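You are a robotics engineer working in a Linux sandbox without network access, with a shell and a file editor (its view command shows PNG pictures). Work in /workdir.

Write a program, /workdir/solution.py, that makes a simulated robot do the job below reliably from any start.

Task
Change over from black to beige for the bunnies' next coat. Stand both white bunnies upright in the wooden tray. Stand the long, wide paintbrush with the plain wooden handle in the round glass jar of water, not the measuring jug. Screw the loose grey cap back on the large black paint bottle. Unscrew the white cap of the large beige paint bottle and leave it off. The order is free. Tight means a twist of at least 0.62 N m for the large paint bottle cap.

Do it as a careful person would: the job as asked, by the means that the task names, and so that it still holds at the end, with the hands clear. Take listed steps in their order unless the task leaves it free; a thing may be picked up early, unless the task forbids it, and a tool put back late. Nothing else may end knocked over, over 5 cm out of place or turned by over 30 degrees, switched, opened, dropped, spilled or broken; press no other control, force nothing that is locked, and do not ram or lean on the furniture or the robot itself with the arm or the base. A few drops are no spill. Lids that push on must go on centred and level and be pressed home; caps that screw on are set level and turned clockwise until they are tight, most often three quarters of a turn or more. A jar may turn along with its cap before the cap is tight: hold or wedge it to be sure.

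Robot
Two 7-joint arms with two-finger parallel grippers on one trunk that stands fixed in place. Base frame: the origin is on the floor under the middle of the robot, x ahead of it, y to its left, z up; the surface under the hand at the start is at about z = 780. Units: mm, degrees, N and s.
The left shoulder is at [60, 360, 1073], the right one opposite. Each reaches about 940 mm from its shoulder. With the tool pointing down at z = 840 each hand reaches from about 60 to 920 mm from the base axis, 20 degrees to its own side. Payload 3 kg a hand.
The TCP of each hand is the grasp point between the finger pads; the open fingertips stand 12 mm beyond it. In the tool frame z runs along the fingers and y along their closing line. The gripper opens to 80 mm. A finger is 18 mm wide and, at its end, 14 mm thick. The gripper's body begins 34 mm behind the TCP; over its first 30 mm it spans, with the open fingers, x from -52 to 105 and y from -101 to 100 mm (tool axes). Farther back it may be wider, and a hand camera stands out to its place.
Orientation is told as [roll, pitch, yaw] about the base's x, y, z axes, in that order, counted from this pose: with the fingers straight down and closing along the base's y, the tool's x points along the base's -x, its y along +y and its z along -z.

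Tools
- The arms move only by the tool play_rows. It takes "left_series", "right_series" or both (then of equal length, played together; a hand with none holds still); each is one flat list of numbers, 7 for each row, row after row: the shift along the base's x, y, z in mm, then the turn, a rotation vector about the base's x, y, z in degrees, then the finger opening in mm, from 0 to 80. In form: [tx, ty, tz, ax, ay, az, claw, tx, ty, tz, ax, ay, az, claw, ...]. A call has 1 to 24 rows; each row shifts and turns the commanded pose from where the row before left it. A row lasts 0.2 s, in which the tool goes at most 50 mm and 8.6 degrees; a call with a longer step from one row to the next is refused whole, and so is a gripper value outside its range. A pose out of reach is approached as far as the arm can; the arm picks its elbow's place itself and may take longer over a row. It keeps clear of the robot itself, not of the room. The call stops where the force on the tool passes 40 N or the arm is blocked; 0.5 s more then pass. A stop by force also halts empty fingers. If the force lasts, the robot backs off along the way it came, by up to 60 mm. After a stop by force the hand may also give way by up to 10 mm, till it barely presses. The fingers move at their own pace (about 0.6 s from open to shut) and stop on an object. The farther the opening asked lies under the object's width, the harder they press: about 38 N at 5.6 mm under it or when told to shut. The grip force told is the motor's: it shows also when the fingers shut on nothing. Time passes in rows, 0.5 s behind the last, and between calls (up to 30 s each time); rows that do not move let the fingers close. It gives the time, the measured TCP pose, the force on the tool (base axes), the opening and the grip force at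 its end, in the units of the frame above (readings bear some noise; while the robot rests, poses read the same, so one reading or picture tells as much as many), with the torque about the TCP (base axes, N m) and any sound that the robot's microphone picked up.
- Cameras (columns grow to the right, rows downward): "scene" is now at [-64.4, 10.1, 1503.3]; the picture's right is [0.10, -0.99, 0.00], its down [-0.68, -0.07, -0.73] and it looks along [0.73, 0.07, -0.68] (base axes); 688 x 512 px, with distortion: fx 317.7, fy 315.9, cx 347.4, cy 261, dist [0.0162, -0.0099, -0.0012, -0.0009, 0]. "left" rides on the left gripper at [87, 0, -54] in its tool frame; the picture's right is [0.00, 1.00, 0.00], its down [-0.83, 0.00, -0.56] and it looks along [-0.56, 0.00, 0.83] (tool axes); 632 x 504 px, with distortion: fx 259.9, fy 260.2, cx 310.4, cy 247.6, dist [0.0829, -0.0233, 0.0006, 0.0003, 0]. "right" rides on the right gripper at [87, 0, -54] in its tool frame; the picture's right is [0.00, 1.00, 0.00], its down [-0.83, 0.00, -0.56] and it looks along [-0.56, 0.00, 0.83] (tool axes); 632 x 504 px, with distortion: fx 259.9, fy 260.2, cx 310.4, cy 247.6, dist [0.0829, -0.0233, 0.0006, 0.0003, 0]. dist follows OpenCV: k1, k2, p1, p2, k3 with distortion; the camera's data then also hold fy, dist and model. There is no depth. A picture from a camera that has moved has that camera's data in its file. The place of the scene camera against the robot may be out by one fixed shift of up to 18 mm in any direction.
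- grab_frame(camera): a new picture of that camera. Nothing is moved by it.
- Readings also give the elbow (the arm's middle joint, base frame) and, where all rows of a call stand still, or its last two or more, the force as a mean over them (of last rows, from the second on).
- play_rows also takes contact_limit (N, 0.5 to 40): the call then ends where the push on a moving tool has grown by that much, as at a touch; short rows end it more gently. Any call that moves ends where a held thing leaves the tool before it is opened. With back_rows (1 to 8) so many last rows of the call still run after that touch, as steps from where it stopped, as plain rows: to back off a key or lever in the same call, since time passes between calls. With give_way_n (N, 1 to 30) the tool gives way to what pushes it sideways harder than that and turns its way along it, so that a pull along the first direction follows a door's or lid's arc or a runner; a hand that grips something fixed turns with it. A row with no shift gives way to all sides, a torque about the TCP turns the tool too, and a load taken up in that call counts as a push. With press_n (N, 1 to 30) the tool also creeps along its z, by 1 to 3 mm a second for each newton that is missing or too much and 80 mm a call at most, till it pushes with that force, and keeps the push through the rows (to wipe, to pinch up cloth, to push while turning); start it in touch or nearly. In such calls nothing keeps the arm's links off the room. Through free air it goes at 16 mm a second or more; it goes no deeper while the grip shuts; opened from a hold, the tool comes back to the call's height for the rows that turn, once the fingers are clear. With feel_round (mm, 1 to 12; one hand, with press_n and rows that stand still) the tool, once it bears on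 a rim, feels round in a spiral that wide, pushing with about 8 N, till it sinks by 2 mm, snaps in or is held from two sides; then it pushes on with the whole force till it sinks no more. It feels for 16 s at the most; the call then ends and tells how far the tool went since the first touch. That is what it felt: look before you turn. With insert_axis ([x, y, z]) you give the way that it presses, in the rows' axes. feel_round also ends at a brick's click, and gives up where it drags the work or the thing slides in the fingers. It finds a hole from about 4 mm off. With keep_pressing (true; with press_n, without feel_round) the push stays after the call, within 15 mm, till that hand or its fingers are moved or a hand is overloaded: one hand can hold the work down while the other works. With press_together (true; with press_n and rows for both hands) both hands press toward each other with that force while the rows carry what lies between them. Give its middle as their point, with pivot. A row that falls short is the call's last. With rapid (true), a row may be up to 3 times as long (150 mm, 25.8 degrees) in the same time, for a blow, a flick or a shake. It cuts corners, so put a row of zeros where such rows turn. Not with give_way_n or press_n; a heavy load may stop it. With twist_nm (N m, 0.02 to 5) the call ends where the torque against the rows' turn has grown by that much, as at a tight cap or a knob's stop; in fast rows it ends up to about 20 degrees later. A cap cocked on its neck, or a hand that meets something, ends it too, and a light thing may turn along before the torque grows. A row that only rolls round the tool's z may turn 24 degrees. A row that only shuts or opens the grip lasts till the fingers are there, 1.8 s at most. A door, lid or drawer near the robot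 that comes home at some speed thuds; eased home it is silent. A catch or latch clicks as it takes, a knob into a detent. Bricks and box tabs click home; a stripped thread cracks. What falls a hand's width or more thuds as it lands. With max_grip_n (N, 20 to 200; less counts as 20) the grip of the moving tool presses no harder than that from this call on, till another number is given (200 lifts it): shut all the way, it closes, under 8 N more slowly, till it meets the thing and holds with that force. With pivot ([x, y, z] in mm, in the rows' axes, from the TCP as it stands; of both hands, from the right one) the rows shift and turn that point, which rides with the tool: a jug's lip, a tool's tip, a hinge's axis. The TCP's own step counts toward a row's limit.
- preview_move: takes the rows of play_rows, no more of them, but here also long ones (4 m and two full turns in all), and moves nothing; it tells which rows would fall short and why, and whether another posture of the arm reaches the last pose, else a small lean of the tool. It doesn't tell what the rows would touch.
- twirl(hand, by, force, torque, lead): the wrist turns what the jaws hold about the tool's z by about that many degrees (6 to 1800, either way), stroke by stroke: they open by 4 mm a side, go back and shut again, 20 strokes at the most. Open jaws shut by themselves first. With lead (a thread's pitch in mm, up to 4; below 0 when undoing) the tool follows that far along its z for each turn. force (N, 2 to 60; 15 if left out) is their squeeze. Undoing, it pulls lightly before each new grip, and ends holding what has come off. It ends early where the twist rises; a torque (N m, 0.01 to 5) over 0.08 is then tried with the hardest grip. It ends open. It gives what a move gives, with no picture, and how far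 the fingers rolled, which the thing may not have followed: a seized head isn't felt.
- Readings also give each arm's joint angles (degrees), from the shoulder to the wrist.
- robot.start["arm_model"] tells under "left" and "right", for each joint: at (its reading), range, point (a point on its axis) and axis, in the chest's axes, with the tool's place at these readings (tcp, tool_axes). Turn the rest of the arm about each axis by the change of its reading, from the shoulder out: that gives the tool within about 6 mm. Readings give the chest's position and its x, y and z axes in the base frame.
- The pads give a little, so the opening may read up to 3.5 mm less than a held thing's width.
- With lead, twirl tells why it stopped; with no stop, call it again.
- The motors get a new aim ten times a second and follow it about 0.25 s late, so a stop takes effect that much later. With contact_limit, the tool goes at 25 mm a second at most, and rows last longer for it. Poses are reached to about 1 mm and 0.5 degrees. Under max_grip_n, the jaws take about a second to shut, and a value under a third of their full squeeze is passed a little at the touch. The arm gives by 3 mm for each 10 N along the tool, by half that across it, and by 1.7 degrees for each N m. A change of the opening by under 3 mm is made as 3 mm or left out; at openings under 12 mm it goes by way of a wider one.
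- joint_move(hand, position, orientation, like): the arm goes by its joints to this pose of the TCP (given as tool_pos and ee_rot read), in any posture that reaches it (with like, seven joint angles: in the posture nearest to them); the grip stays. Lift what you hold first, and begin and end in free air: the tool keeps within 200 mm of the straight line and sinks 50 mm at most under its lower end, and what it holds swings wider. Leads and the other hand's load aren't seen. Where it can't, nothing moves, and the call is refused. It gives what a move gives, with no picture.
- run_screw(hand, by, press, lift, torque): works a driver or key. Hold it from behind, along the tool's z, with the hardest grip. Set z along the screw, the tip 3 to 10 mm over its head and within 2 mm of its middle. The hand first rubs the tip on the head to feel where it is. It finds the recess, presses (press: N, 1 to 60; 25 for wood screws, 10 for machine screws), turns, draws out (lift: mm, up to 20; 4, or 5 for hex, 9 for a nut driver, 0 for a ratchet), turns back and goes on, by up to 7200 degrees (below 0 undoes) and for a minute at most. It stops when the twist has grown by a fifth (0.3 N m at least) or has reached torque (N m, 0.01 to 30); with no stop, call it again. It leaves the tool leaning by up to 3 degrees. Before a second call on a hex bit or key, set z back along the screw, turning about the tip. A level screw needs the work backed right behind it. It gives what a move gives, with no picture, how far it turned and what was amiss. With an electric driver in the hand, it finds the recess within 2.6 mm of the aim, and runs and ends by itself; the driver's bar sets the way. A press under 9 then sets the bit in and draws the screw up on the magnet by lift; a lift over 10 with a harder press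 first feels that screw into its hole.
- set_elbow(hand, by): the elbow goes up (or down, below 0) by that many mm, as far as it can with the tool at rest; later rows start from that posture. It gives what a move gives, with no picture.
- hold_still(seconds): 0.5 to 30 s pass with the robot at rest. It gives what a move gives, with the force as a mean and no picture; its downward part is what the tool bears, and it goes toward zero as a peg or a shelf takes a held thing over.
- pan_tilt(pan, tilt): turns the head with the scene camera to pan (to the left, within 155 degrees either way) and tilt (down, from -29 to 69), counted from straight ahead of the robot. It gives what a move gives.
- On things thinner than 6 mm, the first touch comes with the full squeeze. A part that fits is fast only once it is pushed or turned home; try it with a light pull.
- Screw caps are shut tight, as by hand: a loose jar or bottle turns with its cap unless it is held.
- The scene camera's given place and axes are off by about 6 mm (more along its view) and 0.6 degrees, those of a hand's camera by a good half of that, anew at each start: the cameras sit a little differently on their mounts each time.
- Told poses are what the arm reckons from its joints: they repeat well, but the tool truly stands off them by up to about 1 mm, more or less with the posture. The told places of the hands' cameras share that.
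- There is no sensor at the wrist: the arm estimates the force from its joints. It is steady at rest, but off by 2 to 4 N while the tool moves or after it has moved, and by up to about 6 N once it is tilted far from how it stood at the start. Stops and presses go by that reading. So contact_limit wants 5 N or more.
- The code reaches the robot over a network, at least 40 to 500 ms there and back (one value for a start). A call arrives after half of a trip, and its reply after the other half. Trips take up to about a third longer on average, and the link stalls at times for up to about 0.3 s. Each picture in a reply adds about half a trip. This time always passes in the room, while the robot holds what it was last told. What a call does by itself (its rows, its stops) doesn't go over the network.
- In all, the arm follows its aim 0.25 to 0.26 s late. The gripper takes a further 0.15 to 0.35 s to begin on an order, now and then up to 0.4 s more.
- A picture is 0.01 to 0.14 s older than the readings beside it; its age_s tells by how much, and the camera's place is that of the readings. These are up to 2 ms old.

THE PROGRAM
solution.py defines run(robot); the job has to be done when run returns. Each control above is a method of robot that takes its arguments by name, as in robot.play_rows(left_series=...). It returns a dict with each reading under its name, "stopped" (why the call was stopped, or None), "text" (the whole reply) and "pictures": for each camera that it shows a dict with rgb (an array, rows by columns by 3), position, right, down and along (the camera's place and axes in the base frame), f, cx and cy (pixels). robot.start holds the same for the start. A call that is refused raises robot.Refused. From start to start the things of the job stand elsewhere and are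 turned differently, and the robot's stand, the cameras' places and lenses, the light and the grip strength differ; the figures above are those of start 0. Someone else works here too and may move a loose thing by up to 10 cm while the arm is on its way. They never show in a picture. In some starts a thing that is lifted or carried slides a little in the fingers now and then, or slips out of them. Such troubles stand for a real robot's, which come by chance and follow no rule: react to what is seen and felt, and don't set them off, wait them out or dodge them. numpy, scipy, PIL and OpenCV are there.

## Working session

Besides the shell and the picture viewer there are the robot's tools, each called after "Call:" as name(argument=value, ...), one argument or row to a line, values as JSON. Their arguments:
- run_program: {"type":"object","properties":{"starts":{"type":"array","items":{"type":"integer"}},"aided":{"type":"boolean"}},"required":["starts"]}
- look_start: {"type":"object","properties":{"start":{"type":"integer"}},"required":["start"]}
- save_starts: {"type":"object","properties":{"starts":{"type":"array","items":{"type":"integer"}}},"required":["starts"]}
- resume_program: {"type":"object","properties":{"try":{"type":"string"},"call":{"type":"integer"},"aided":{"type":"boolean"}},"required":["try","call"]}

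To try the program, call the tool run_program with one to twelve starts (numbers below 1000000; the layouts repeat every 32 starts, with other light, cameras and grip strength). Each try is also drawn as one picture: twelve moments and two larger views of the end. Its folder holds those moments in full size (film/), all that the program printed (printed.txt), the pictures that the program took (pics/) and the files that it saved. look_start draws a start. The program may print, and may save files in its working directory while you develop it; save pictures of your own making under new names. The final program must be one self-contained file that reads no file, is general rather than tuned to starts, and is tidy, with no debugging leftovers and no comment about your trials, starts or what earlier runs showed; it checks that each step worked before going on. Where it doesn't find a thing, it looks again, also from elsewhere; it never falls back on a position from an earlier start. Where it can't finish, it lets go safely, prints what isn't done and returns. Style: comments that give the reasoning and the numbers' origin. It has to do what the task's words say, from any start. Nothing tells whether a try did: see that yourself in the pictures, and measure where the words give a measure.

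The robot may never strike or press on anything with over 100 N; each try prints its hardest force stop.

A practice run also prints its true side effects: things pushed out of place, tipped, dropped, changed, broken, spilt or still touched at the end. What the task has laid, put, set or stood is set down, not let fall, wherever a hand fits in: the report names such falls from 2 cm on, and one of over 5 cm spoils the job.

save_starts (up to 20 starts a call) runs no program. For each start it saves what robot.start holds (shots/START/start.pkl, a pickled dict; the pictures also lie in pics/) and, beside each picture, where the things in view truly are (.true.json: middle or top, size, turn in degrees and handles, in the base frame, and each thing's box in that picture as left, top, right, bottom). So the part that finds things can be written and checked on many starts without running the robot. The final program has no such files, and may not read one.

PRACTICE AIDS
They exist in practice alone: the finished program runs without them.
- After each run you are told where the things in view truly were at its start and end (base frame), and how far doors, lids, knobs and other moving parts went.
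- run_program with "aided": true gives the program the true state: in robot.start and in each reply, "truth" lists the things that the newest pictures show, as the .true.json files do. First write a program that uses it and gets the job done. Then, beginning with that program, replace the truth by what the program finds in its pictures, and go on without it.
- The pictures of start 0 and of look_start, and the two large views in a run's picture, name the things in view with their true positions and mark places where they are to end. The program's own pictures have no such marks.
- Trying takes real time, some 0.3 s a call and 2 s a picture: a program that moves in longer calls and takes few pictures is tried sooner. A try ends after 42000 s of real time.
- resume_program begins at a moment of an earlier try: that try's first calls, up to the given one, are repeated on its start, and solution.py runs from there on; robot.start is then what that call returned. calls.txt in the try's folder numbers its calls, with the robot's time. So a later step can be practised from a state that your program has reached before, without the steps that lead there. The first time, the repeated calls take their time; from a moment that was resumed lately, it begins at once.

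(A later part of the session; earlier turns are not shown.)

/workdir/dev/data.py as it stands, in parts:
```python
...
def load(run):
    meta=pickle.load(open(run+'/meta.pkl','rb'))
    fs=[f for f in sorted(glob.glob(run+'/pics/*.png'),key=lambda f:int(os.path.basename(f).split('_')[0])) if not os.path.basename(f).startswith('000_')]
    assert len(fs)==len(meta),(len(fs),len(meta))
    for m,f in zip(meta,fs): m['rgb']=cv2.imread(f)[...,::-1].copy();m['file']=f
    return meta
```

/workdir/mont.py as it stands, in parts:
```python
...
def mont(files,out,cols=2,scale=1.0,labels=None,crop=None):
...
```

```bash
cd /workdir; ls; ls dev runs; cat dev/base.py; cat dev/kin.py; cat dev/cam.py
```

```text
dev
mont.py
pics
runs
shots
solution.py
start0
summ.py
v
dev:
base.py
calib.py
cam.py
data.py
e1.py
e2.py
e3.py
e4.py
e5.py
e6.py
hull.npy
kin.py
t.py

runs:
003_start0
004_start0
005_start0
006_start0
007_start11
007_start5
008_start12
008_start22
009_start12
import numpy as np, cv2, pickle, time
from scipy.spatial.transform import Rotation as Rot
R0=np.diag([-1.,1,-1])
def rpy2R(r): return Rot.from_euler('xyz',r,degrees=True).as_matrix()@R0
def R2rpy(R): return Rot.from_matrix(R@R0).as_euler('xyz',degrees=True)
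def rz(a): return Rot.from_euler('z',a,degrees=True).as_matrix()
def frame(z,x):
    z=np.array(z,float);z/=np.linalg.norm(z);x=np.array(x,float);x-=z*(x@z);x/=np.linalg.norm(x)
    return np.c_[x,np.cross(z,x),z]
class B:
    def __init__(s,robot):
        s.r=robot;s.last=robot.start;s.op={h:80.0 for h in('left','right')};s.n=0;s.meta=[];s.cmd={h:s.pose(h) for h in s.op};s.ch={h:Chain(robot.start['arm_model'][h],np.array(robot.start['chest position'])) for h in s.op}
    def pose(s,h): return np.array(s.last[h+'_tool_pos'],float),rpy2R(s.last[h+'_ee_rot'])
    def call(s,name,**k):
        r=getattr(s.r,name)(**k)
        if 'left_tool_pos' in r: s.last=r
        return r
    def move(s,h,p=None,R=None,op=None,step=45,ang=8,**k):
        p0,Ra=s.cmd[h]
        p=p0 if p is None else np.array(p,float);R=Ra if R is None else R
        if op is not None: s.op[h]=op
        rv=Rot.from_matrix(R@Ra.T).as_rotvec(degrees=True)
        n=int(max(1,np.ceil(np.linalg.norm(p-p0)/step),np.ceil(np.linalg.norm(rv)/ang)))
        row=[float(v) for v in [*((p-p0)/n),*(rv/n),s.op[h]]]
        while n>0:
            m=min(n,24);n-=m
            r=s.call('play_rows',**{h+'_series':row*m},**k)
            if r['stopped']: print('STOP',r['stopped'][:90]);break
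        s.cmd[h]=(p,R)
        if r['stopped'] or np.linalg.norm(s.pose(h)[0]-p)>6:
            s.cmd[h]=s.pose(h)
            if not r['stopped']: print('SHORT',r['text'].split('head pan')[1])
        return r
    def snap(s,cam,tag=''):
        r=s.r.grab_frame(camera=cam)
        p=dict(r['pictures'][cam]);p['truth']=r.get('truth');p['state']={k:v for k,v in s.last.items() if k not in('pictures','left','right','scene','truth')}
        q={k:v for k,v in p.items() if k!='rgb'};q['cam']=cam;q['tag']=tag;s.meta.append(q);pickle.dump(s.meta,open('meta.pkl','wb'))
        return p
    def show(s,t=''):
        l=s.last
        print(t,'t',l['time'],*[f"\n   {h} {l[h+'_tool_pos']} {l[h+'_ee_rot']} F{l[h+'_ft_force']} T{l[h+'_torque']} op {l[h+'_opening']} g {l[h+'_grip_force']} q{l[h+'_joint angles']}" for h in('left','right')],l.get('stopped'))
    def jm(s,h,p,R):
        sg=1 if h=='left' else -1;ch=s.ch[h]
        seeds=np.array([[20,10,0,120,a,60,cc] for a in(-70,0,70) for cc in (-120,0,90)],float)
        q,ok=ch.ik(np.array(p,float),R,seeds);m=np.minimum(q-ch.lo,ch.hi-q).min(1)*ok;q=q[m.argmax()]
        r=s.call('joint_move',hand=h,position=list(map(float,p)),orientation=list(map(float,R2rpy(R))),like=list(map(float,q)))
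        s.cmd[h]=(np.array(p,float),R);return r
    def sh(s,h,t=''):
        l=s.last;print(t,l['time'],l[h+'_tool_pos'],l[h+'_ee_rot'],'F',l[h+'_ft_force'],'T',l[h+'_torque'],l[h+'_opening'],l[h+'_grip_force'],l['text'].split('head pan')[1].split('\n')[1:])
    def tr(s,name,cam='scene'):
        p=s.snap(cam);print('   ',[(t['centre'],t['yaw'],t['tilt']) for t in p['truth'] if t['name']==name and 'centre' in t]);return [t for t in p['truth'] if t['name']==name]
def axis_rot(axis, ang):
    """Rotation matrices (n,3,3) about one axis by the angles ang (n,), radians."""
    K = np.cross(np.eye(3), axis)
    return np.eye(3) + np.sin(ang)[:, None, None] * K + (1 - np.cos(ang))[:, None, None] * (K @ K)
class Chain:
    def __init__(s, m, chest):
        s.at=np.array(m['at']);s.lo,s.hi=np.array(m['range']).T
        s.point=np.array(m['point'])+chest;s.axis=np.array(m['axis']);s.axis/=np.linalg.norm(s.axis,axis=1,keepdims=True)
        s.tcp=np.array(m['tcp'])+chest;s.R=np.array(m['tool_axes']).T
    def fk(s,q):
        q=np.atleast_2d(q);n=len(q);R=np.tile(np.eye(3),(n,1,1));t=np.zeros((n,3));P=[];A=[]
        for j in range(7):
            p=R@s.point[j]+t;P.append(p);A.append(R@s.axis[j])
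            R=R@axis_rot(s.axis[j],np.radians(q[:,j]-s.at[j]));t=p-R@s.point[j]
        return R@s.tcp+t,R@s.R,np.stack(P,1),np.stack(A,1)
    def ik(s,p,R,q,iters=60,rest=None):
        q=np.array(q,float);mid=(s.lo+s.hi)/2;half=(s.hi-s.lo)/2
        for it in range(iters):
            t,Rt,P,A=s.fk(q)
            e=np.c_[(p-t)/300,Rot.from_matrix(R@Rt.transpose(0,2,1)).as_rotvec()]
            J=np.concatenate([np.cross(A,t[:,None]-P)/300,A],2).transpose(0,2,1)
            Ji=J.transpose(0,2,1)@np.linalg.inv(J@J.transpose(0,2,1)+1e-3*np.eye(6))
            pull=-((q-mid)/half)**5*0.3*(it<iters-8)
            pull[:,2]-=np.radians(q[:,2])*0.05*(it<iters-8)
            d=(Ji@(e-(J@pull[...,None])[...,0])[...,None])[...,0]+pull
            d*=np.minimum(1,0.4/np.maximum(np.abs(d).max(1,keepdims=True),1e-9))
            q=np.clip(q+np.degrees(d),s.lo,s.hi)
        return q,np.linalg.norm(e,axis=1)<0.01
def side_frame(az,tilt):
    a=np.radians(az);t=np.radians(tilt)
    return frame([-np.cos(a)*np.cos(t),-np.sin(a)*np.cos(t),-np.sin(t)],[0,0,-1])
def things(r,name): return [t for t in r['truth'] if t['name']==name]
def look_pose(target,dist,az,el):
    """tool pose so that the camera, at azimuth az and elevation el from target, looks at it; fingers below in the picture"""
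    a=np.radians(az);e=np.radians(el)
    u=np.array([np.cos(a)*np.cos(e),np.sin(a)*np.cos(e),np.sin(e)]);C=np.array(target)+dist*u
    along=-u;right=np.array([np.sin(a),-np.cos(a),0]);down=np.cross(along,right)
    M=np.array([[0,1,0],[-.83,0,-.56],[-.56,0,.83]]);M[1:]/=np.linalg.norm(M[1])
    R=np.array([right,down,along]).T@M
    return C-R@[87,0,-54],R
import numpy as np,cv2,pickle
class Cam:
    def __init__(s,p):
        s.rgb=p['rgb'];s.C=np.array(p['position'],float);R=np.array([p['right'],p['down'],p['along']],float)
        u,_,vt=np.linalg.svd(R);s.R=u@vt
        s.K=np.array([[p['f'],0,p['cx']],[0,p.get('fy',p['f']),p['cy']],[0,0,1.]]);s.D=np.array(p.get('dist',[0]*5),float)
    def proj(s,P):
        P=np.asarray(P,float);Q=(P-s.C)@s.R.T
        x=Q[...,0]/Q[...,2];y=Q[...,1]/Q[...,2];r=x*x+y*y;k1,k2,p1,p2,k3=s.D
        g=1+r*(k1+r*(k2+r*k3))
        return np.stack([(x*g+2*p1*x*y+p2*(r+2*x*x))*s.K[0,0]+s.K[0,2],(y*g+p1*(r+2*y*y)+2*p2*x*y)*s.K[1,1]+s.K[1,2]],-1)
    def ray(s,uv):
        q=cv2.undistortPoints(np.asarray(uv,float).reshape(-1,1,2),s.K,s.D).reshape(-1,2)
        return np.c_[q,np.ones(len(q))]@s.R
    def warp(s,o,a,b,w,h):
        i,j=np.meshgrid(np.arange(w),np.arange(h));P=np.array(o)+i[...,None]*np.array(a)+j[...,None]*np.array(b)
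        uv=s.proj(P).astype(np.float32)
        return cv2.remap(s.rgb,uv[...,0],uv[...,1],cv2.INTER_CUBIC)
```

```bash
cd /workdir; cat dev/e4.py; cat dev/e5.py; cat dev/data.py; cat mont.py; cat summ.py
```

```text
def run(robot):
    b=B(robot)
    cap=np.array([420,-200.]);c=np.array([577,-98.])
    az=110;R=side_frame(az,20);u=-np.r_[R[:2,2]/np.linalg.norm(R[:2,2]),0]
    g=np.r_[c,868]+5*u
    b.jm('left',g+40*u+[0,0,200],R)
    b.move('left',g+40*u,R);b.move('left',g,R,step=10);b.move('left',op=0);b.show('grip')
    Rt=rz(az)@R0
    b.move('right',[*cap,1000],Rt);b.move('right',[*cap,860],Rt);b.snap('right');b.move('right',[*cap,796],Rt,step=20);b.snap('right')
    b.move('right',op=0);b.sh('right','grip');b.snap('right')
    b.move('right',[*cap,990],Rt,step=25);b.move('right',[*c,990],rz(az+45)@R0,step=25);b.snap('right')
    b.move('right',[*c,950]);b.snap('right');b.sh('right')
    b.move('right',[*c,915],step=3,contact_limit=7);b.sh('right','touch');b.tr('large paint bottle cap','right')
    for k in range(7):
        for j in range(3):
            r=b.call('play_rows',right_series=[0,0,0,0,0,-5,0]*6+[0]*14,press_n=8,twist_nm=0.8);b.sh('right','turn');print('        L',r['left_torque'],r['left_ee_rot'])
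            if r['stopped']:break
        b.tr('large paint bottle cap','right')
        b.cmd['right']=b.pose('right')
        if r['stopped']:
            for j in range(8):
                r=b.call('play_rows',right_series=[0,0,0,0,0,-2,0]+[0]*21);b.sh('right','more');print('        L',r['left_torque'],r['left_ee_rot'])
            b.cmd['right']=b.pose('right')
            b.tr('large paint bottle cap','right');b.tr('large paint bottle','right')
            break
        b.move('right',op=62)
        b.move('right',[*c,923],rz(az+45)@R0,ang=20);b.move('right',op=0)
    b.move('right',op=80);b.move('right',[*c,1050]);b.snap('right');b.move('right',[450,-350,1050],R0)
    b.move('left',op=80);b.move('left',g+40*u);b.move('left',g+40*u+[0,0,200]);b.jm('left',[450,350,1100],R0)
    # brush
    m=np.array([535,-306,785.]);d=np.array([np.cos(np.radians(82)),np.sin(np.radians(82)),0]);tip=m+129.5*d
    gp=tip-165*d;gp[2]=793.5
    Rb=frame([0,0,-1],d)
    b.move('right',gp+[0,0,150],Rb,op=40);b.snap('right');b.move('right',gp+[0,0,15]);b.move('right',gp,step=3,contact_limit=8);b.snap('right')
    b.move('right',op=0);b.sh('right','brush');b.move('right',gp+[0,0,200],step=20);b.tr('wide flat paintbrush','right');b.sh('right')
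    jar=np.array([400,-360,780.])
    e=np.array([0,1.,0]);lean=np.radians(30);dd=e*np.sin(lean)+[0,0,-np.cos(lean)]
    Rj=frame(np.cross(dd,np.cross([0,0,1],e)),dd)
    if Rj[2,2]>0: Rj=frame(-Rj[:,2],dd)
    tp=jar+e*24+[0,0,10]
    tcp=tp-165*dd-8.5*Rj[:,2]*0.8
    print(R2rpy(Rj),tcp)
    b.move('right',tcp-130*dd,Rj,step=25);b.sh('right');b.tr('wide flat paintbrush');b.snap('right')
    b.move('right',tcp-10*dd,step=15);b.sh('right');b.tr('wide flat paintbrush');b.snap('right')
    b.move('right',tcp,step=2,contact_limit=5);b.sh('right');b.tr('wide flat paintbrush')
    b.move('right',op=40);b.tr('wide flat paintbrush');b.move('right',b.cmd['right'][0]-60*Rj[:,2]);b.tr('wide flat paintbrush');b.snap('right');b.move('right',b.cmd['right'][0]+[0,0,100])
    # bunnies
    for t,goal,dx,f in zip(things(robot.start,'bunny figurine'),[(360,250),(360,370)],(-12,-7),(38,38)):
        c=np.array(t['centre']);a=np.radians(t['yaw']);c[:2]+=dx*np.array([np.cos(a),np.sin(a)])
        R=rz(t['yaw']-180)@R0
        b.move('left',[c[0],c[1],900],R,op=56)
        b.move('left',[c[0],c[1],808],R,contact_limit=8);b.sh('left','down')
        r=b.move('left',op=0,max_grip_n=200);b.sh('left','grip');b.snap('left')
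        b.move('left',[c[0],c[1],853],R,step=15);b.sh('left','up');b.tr('bunny figurine','left')
        b.move('left',[*goal,853],R,step=20);b.sh('left','up');b.tr('bunny figurine','left')
        r=b.move('left',[*goal,805],R,step=3,contact_limit=6);b.sh('left','touch');b.tr('bunny figurine','left')
        b.move('left',op=56)
        b.move('left',[*goal,900],R);b.tr('bunny figurine','left')
def ry(a): return Rot.from_euler('y',a,degrees=True).as_matrix()
def run(robot):
    b=B(robot);T={}
    def snap(h,tag):
        p=b.snap(h,tag)
        for t in p['truth']:
            if 'centre' in t: T[(t['name'],tuple(t['centre']))]=t
    def both(pl,Rl):
        rows={}
        tg={'left':(np.array(pl,float),Rl),'right':(np.array(pl)*[1,-1,1.],np.diag([1,-1,1])@Rl@np.diag([1,-1,1]))}
        d={h:np.r_[tg[h][0]-b.cmd[h][0],Rot.from_matrix(tg[h][1]@b.cmd[h][1].T).as_rotvec(degrees=True)] for h in tg}
        n=int(np.ceil(max(max(np.linalg.norm(v[:3])/45,np.linalg.norm(v[3:])/8) for v in d.values())))
        r=b.call('play_rows',**{h+'_series':[float(x) for x in [*(d[h]/n),80]]*n for h in d})
        for h in d:
            b.cmd[h]=tg[h]
            if np.linalg.norm(b.pose(h)[0]-tg[h][0])>4: print('short',h,pl,b.pose(h)[0]);b.cmd[h]=b.pose(h)
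    for p,yaw in [((700,220,1110),-20),((430,190,1110),-20),((420,520,1110),10),((660,520,1110),10)]:
        both(p,rz(yaw)@ry(22)@R0)
        for h in ('left','right'): snap(h,'survey')
    both((420,500,1130),R0)
    print(len(T))
    for (n,c),t in list(T.items()):
        if n not in('bunny figurine','large paint bottle','large paint bottle cap','rinse jar','wide flat paintbrush','wooden tray'): continue
        if n=='large paint bottle cap' and c[2]>900: continue
        h='left' if c[1]>20 or n=='bunny figurine' else 'right';sh=np.array([60,360 if h=='left' else -360])
        u=np.array(c[:2])-sh;dist=np.linalg.norm(u);u=u/dist;v=np.array([-u[1],u[0]]);yaw=np.degrees(np.arctan2(u[1],u[0]))
        z={'large paint bottle':1040,'rinse jar':1000,'wooden tray':1020}.get(n,965)
        b.move(h,[*b.cmd[h][0][:2],max(z,1000)])
        offs=[(0,0),(-50,70),(-50,-70)] if n in('bunny figurine','large paint bottle','rinse jar') else [(0,0),(-50,50)]
        for a,w in offs:
            a+=np.clip(dist,400,760)-dist
            b.move(h,[*(np.array(c[:2])+a*u+w*v),z],rz(yaw)@R0);snap(h,n+str(c))
        b.move(h,[420,500 if h=='left' else -500,1130],R0)
import glob,pickle,cv2,os,numpy as np
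def load(run):
    meta=pickle.load(open(run+'/meta.pkl','rb'))
    fs=[f for f in sorted(glob.glob(run+'/pics/*.png'),key=lambda f:int(os.path.basename(f).split('_')[0])) if not os.path.basename(f).startswith('000_')]
    assert len(fs)==len(meta),(len(fs),len(meta))
    for m,f in zip(meta,fs): m['rgb']=cv2.imread(f)[...,::-1].copy();m['file']=f
    return meta
import sys,cv2,numpy as np
def mont(files,out,cols=2,scale=1.0,labels=None,crop=None):
    ims=[]
    for i,f in enumerate(files):
        im=cv2.imread(f) if isinstance(f,str) else f
        if crop: im=im[crop[1]:crop[3],crop[0]:crop[2]]
        im=cv2.resize(im,None,fx=scale,fy=scale,interpolation=cv2.INTER_CUBIC if scale>1 else cv2.INTER_AREA)
        if labels: cv2.putText(im,str(labels[i]),(5,20),0,0.7,(0,0,255),2)
        ims.append(im)
    h=max(i.shape[0] for i in ims);w=max(i.shape[1] for i in ims)
    rows=(len(ims)+cols-1)//cols
    M=np.zeros((rows*h,cols*w,3),np.uint8)
    for i,im in enumerate(ims):
        M[i//cols*h:i//cols*h+im.shape[0],i%cols*w:i%cols*w+im.shape[1]]=im
    cv2.imwrite(out,M)
import json,pickle,numpy as np
for s in range(32):
    th={}
    for c in ['scene','left','right']:
        for t in json.load(open(f'shots/{s}/pics/000_{c}.true.json'))['things']:
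            if 'centre' in t: th[(t['name'],tuple(t['centre']))]=t
    st=pickle.load(open(f'shots/{s}/start.pkl','rb'))
    print('==',s,st['left_tool_pos'],st['right_tool_pos'],st['left_ee_rot'],st['right_ee_rot'],st['head pan, tilt'],st['chest position'])
    for (n,c),t in sorted(th.items()):
        if any(k in n for k in ['bunny','tray','brush','jar','large']): print('   ',n,c,t.get('size'),t.get('yaw'),t.get('tilt'))
```

View /workdir/start0/pics/000_scene.png

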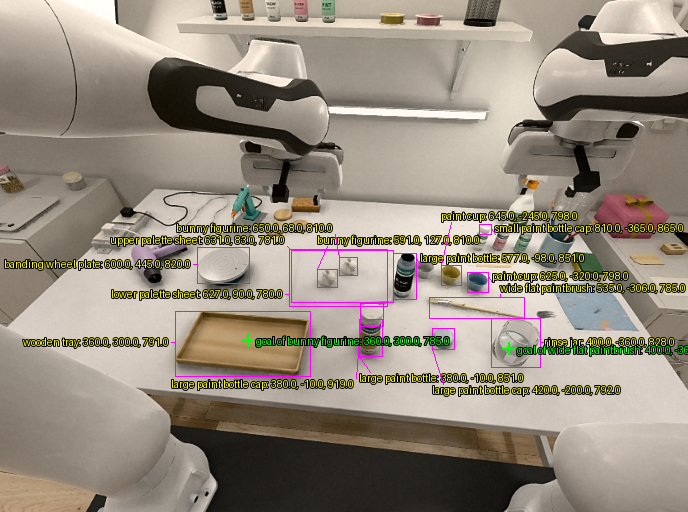

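```bash
cd /workdir; python -c "
import sys;sys.path.insert(0,'dev')
from data import load
from mont import mont
m=load('runs/007_start11')
for i,x in enumerate(m): print(i,x['cam'],x['tag'],x['position'],x['along'])
mont([x['file'] for x in m[:8]],'v/a.png',cols=3,scale=1,labels=list(range(8)))
mont([x['file'] for x in m[8:20]],'v/b.png',cols=3,scale=1,labels=list(range(8,20)))
"; python summ.py | head -60
```

```text
0 left survey [ 642.   240.9 1192.2] [ 0.1979 -0.0732 -0.9775]
1 right survey [ 644.3 -240.2 1191.8] [ 0.1947  0.0735 -0.9781]
2 left survey [ 372.7  210.7 1192.1] [ 0.1983 -0.0731 -0.9775]
3 right survey [ 374.3 -210.4 1191.5] [ 0.1981  0.073  -0.9774]
4 left survey [ 359.7  508.5 1192.2] [ 0.2053  0.0326 -0.9781]
5 right survey [ 361.1 -508.6 1191.9] [ 0.2099 -0.0384 -0.977 ]
6 left survey [ 599.   507.7 1192.7] [ 0.2087  0.0352 -0.9774]
7 right survey [ 600.8 -508.4 1191.8] [ 0.2096 -0.0381 -0.977 ]
8 left bunny figurine(840.0, 209.0, 810.0) [ 719.4  229.8 1017.2] [ 0.55   -0.1056 -0.8284]
9 left bunny figurine(840.0, 209.0, 810.0) [ 683.   309.7 1017.9] [ 0.5533 -0.1056 -0.8262]
10 left bunny figurine(840.0, 209.0, 810.0) [ 656.7  170.7 1017.9] [ 0.5523 -0.1056 -0.8269]
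11 left bunny figurine(736.0, 132.0, 810.0) [ 651.1  159.4 1018.8] [ 0.5315 -0.1808 -0.8276]
12 left bunny figurine(736.0, 132.0, 810.0) [ 627.2  239.  1018.2] [ 0.5315 -0.1809 -0.8275]
13 left bunny figurine(736.0, 132.0, 810.0) [ 582.3  107.8 1018.2] [ 0.5313 -0.1811 -0.8276]
14 right wide flat paintbrush(685.0, -206.0, 785.0) [ 600.8 -227.7 1018.5] [ 0.5442  0.1363 -0.8278]
15 right wide flat paintbrush(685.0, -206.0, 785.0) [ 541.  -189.6 1018.7] [ 0.5442  0.1362 -0.8278]
16 right rinse jar(566.0, -193.0, 828.0) [ 484.  -219.3 1053.5] [ 0.5305  0.1761 -0.8292]
17 right rinse jar(566.0, -193.0, 828.0) [ 414.  -169.1 1053. ] [ 0.5338  0.1769 -0.8269]
18 right rinse jar(566.0, -193.0, 828.0) [ 458.  -301.9 1052.9] [ 0.5325  0.1776 -0.8276]
19 right large paint bottle(727.0, 2.0, 851.0) [ 650.5  -37.  1093.3] [ 0.4926  0.2631 -0.8295]
20 right large paint bottle(727.0, 2.0, 851.0) [5.7330e+02 3.0000e-01 1.0936e+03] [ 0.4946  0.2633 -0.8282]
21 right large paint bottle(727.0, 2.0, 851.0) [ 640.4 -123.3 1093.7] [ 0.4919  0.2663 -0.8289]
22 right large paint bottle(513.0, -27.0, 851.0) [ 443.8  -75.9 1093.8] [ 0.4504  0.3293 -0.8299]
23 right large paint bottle(513.0, -27.0, 851.0) [ 361.5  -49.7 1093.3] [ 0.4528  0.33   -0.8284]
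24 right large paint bottle(513.0, -27.0, 851.0) [ 444.8 -163.3 1094.1] [ 0.4513  0.3302 -0.829 ]
25 right large paint bottle cap(570.0, -100.0, 792.0) [ 493.9 -139.5 1019.2] [ 0.4995  0.2561 -0.8276]
26 right large paint bottle cap(570.0, -100.0, 792.0) [ 426.  -116.4 1019. ] [ 0.4993  0.2561 -0.8276]
27 left wooden tray(497.0, 571.0, 791.0) [ 416.7  531.9 1073.6] [ 0.5089  0.2396 -0.8268]
28 left wooden tray(497.0, 571.0, 791.0) [ 351.2  554.8 1073.9] [ 0.5088  0.2393 -0.827 ]
== 0 [517.0, 172.1, 1124.2] [510.5, -325.2, 1181.4] [0.0, 0.0, 0.0] [0.0, 0.0, 0.0] [5.8, 43.2] [-0.1, 0.0, 1072.9]
    bunny figurine (591.0, 127.0, 810.0) [58.0, 37.0, 59.0] 90.0 0
    bunny figurine (650.0, 68.0, 810.0) [58.0, 37.0, 59.0] 91.0 0
    large paint bottle (380.0, -10.0, 851.0) [50.0, 50.0, 143.0] -90.0 0
    large paint bottle (577.0, -98.0, 851.0) [50.0, 50.0, 143.0] -112.0 0
    large paint bottle cap (380.0, -10.0, 919.0) [51.0, 51.0, 24.0] -90.0 0
    large paint bottle cap (420.0, -200.0, 792.0) [51.0, 51.0, 24.0] -90.0 0
    rinse jar (400.0, -360.0, 828.0) [80.0, 80.0, 96.0] -90.0 0
    wide flat paintbrush (535.0, -306.0, 785.0) [259.0, 15.0, 13.0] 82.0 1
    wooden tray (360.0, 300.0, 791.0) [300.0, 150.0, 22.0] -90.0 0
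== 1 [619.2, 164.2, 1176.4] [504.0, -251.4, 1104.0] [0.0, 0.1, 0.0] [0.0, 0.0, 0.1] [5.7, 50.8] [0.1, 0.0, 1073.2]
    bunny figurine (654.0, 47.0, 810.0) [58.0, 37.0, 59.0] 16.0 0
    bunny figurine (656.0, 128.0, 810.0) [58.0, 37.0, 59.0] -143.0 0
    large paint bottle (338.0, 22.0, 851.0) [50.0, 50.0, 143.0] -73.0 0
    large paint bottle (627.0, -148.0, 851.0) [50.0, 50.0, 143.0] -112.0 0
    large paint bottle cap (338.0, 22.0, 919.0) [51.0, 51.0, 24.0] -73.0 0
    large paint bottle cap (470.0, -250.0, 792.0) [51.0, 51.0, 24.0] -90.0 0
    rinse jar (333.0, -252.0, 828.0) [80.0, 80.0, 96.0] 144.0 0
    wide flat paintbrush (585.0, -356.0, 785.0) [259.0, 15.0, 13.0] 82.0 1
== 2 [387.5, 361.4, 1165.5] [521.3, -29.7, 1173.4] [0.0, -0.1, 0.1] [0.0, 0.0, -0.1] [12.8, 53.8] [-0.1, -0.1, 1073.0]
    bunny figurine (568.0, 249.0, 810.0) [58.0, 37.0, 59.0] -151.0 0
    bunny figurine (621.0, 352.0, 810.0) [58.0, 37.0, 59.0] 143.0 0
    large paint bottle (459.0, 253.0, 851.0) [50.0, 50.0, 143.0] 132.0 0
    large paint bottle (577.0, 52.0, 851.0) [50.0, 50.0, 143.0] -112.0 0
    large paint bottle cap (420.0, -50.0, 792.0) [51.0, 51.0, 24.0] -90.0 0
    large paint bottle cap (459.0, 253.0, 919.0) [51.0, 51.0, 24.0] 132.0 0
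    rinse jar (430.0, -345.0, 828.0) [80.0, 80.0, 96.0] 29.0 0
    wide flat paintbrush (535.0, -156.0, 785.0) [259.0, 15.0, 13.0] 82.0 1
== 3 [516.4, 130.7, 1172.9] [571.8, -392.5, 1167.1] [0.0, 0.0, 0.0] [0.0, -0.1, 0.0] [-5.7, 48.1] [0.1, 0.0, 1073.0]
    bunny figurine (590.0, 157.0, 810.0) [58.0, 37.0, 59.0] 5.0 0
    bunny figurine (667.0, -1.0, 810.0) [58.0, 37.0, 59.0] -15.0 1
    fine paintbrush (753.0, -579.0, 862.0) [179.0, 6.0, 5.0] 153.0 59
    large paint bottle (449.0, 28.0, 851.0) [50.0, 50.0, 143.0] 144.0 0
    large paint bottle (577.0, -98.0, 851.0) [50.0, 50.0, 143.0] -112.0 0
    large paint bottle cap (449.0, 28.0, 919.0) [51.0, 51.0, 24.0] 144.0 0
    medium flat paintbrush (789.0, -566.0, 875.0) [209.0, 11.0, 9.0] 23.0 65
    rinse jar (415.0, -467.0, 828.0) [80.0, 80.0, 96.0] -95.0 0
    wide flat paintbrush (535.0, -306.0, 785.0) [259.0, 15.0, 13.0] 82.0 1
== 4 [595.6, 212.5, 1129.1] [554.9, -248.6, 1162.0] [0.0, 0.0, 0.0] [0.0, 0.0, 0.0] [-4.4, 41.1] [0.0, 0.0, 1073.0]
    bunny figurine (677.0, 251.0, 810.0) [58.0, 37.0, 59.0] -164.0 0
    bunny figurine (721.0, 110.0, 810.0) [58.0, 37.0, 59.0] -62.0 0
    large paint bottle (415.0, -143.0, 851.0) [50.0, 50.0, 143.0] -141.0 0
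    large paint bottle (727.0, -48.0, 851.0) [50.0, 50.0, 143.0] -113.0 0
    large paint bottle cap (415.0, -143.0, 919.0) [51.0, 51.0, 24.0] -141.0 0
    large paint bottle cap (570.0, -150.0, 792.0) [51.0, 51.0, 24.0] -90.0 0
    rinse jar (546.0, -267.0, 828.0) [80.0, 80.0, 96.0] 15.0 0
    wide flat paintbrush (685.0, -256.0, 785.0) [259.0, 15.0, 13.0] 82.0 1
    wooden tray (500.0, 294.0, 791.0) [300.0, 150.0, 22.0] -75.0 0
== 5 [594.8, 298.7, 1142.3] [631.6, -200.5, 1107.4] [0.0, 0.1, 0.1] [0.0, 0.0, 0.0] [13.9, 50.5] [0.1, 0.1, 1072.9]
    bunny figurine (517.0, 263.0, 810.0) [58.0, 37.0, 59.0] -72.0 0
    bunny figurine (672.0, 135.0, 792.0) [58.0, 37.0, 59.0] -52.0 103
    large paint bottle (298.0, -11.0, 851.0) [50.0, 50.0, 143.0] 110.0 0
    large paint bottle (577.0, -48.0, 851.0) [50.0, 50.0, 143.0] -113.0 0
    large paint bottle cap (420.0, -150.0, 792.0) [51.0, 51.0, 24.0] -90.0 0
    rinse jar (302.0, -138.0, 828.0) [80.0, 80.0, 96.0] -124.0 0
    wide flat paintbrush (535.0, -256.0, 785.0) [259.0, 15.0, 13.0] 82.0 1
== 6 [503.7, 216.9, 1161.4] [618.2, -247.4, 1125.6] [0.1, 0.0, 0.0] [0.0, 0.0, 0.0] [2.6, 55.7] [0.1, 0.1, 1072.9]
    bunny figurine (691.0, 177.0, 810.0) [58.0, 37.0, 59.0] 90.0 0
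    bunny figurine (750.0, 118.0, 810.0) [58.0, 37.0, 59.0] 91.0 0
    large paint bottle (480.0, 40.0, 851.0) [50.0, 50.0, 143.0] -90.0 0Traceback (most recent call last):
  File "/workdir/summ.py", line 10, in <module>
    if any(k in n for k in ['bunny','tray','brush','jar','large']): print('   ',n,c,t.get('size'),t.get('yaw'),t.get('tilt'))
                                                                    ~~~~~^^^^^^^^^^^^^^^^^^^^^^^^^^^^^^^^^^^^^^^^^^^^^^^^^^^^
BrokenPipeError: [Errno 32] Broken pipe
```

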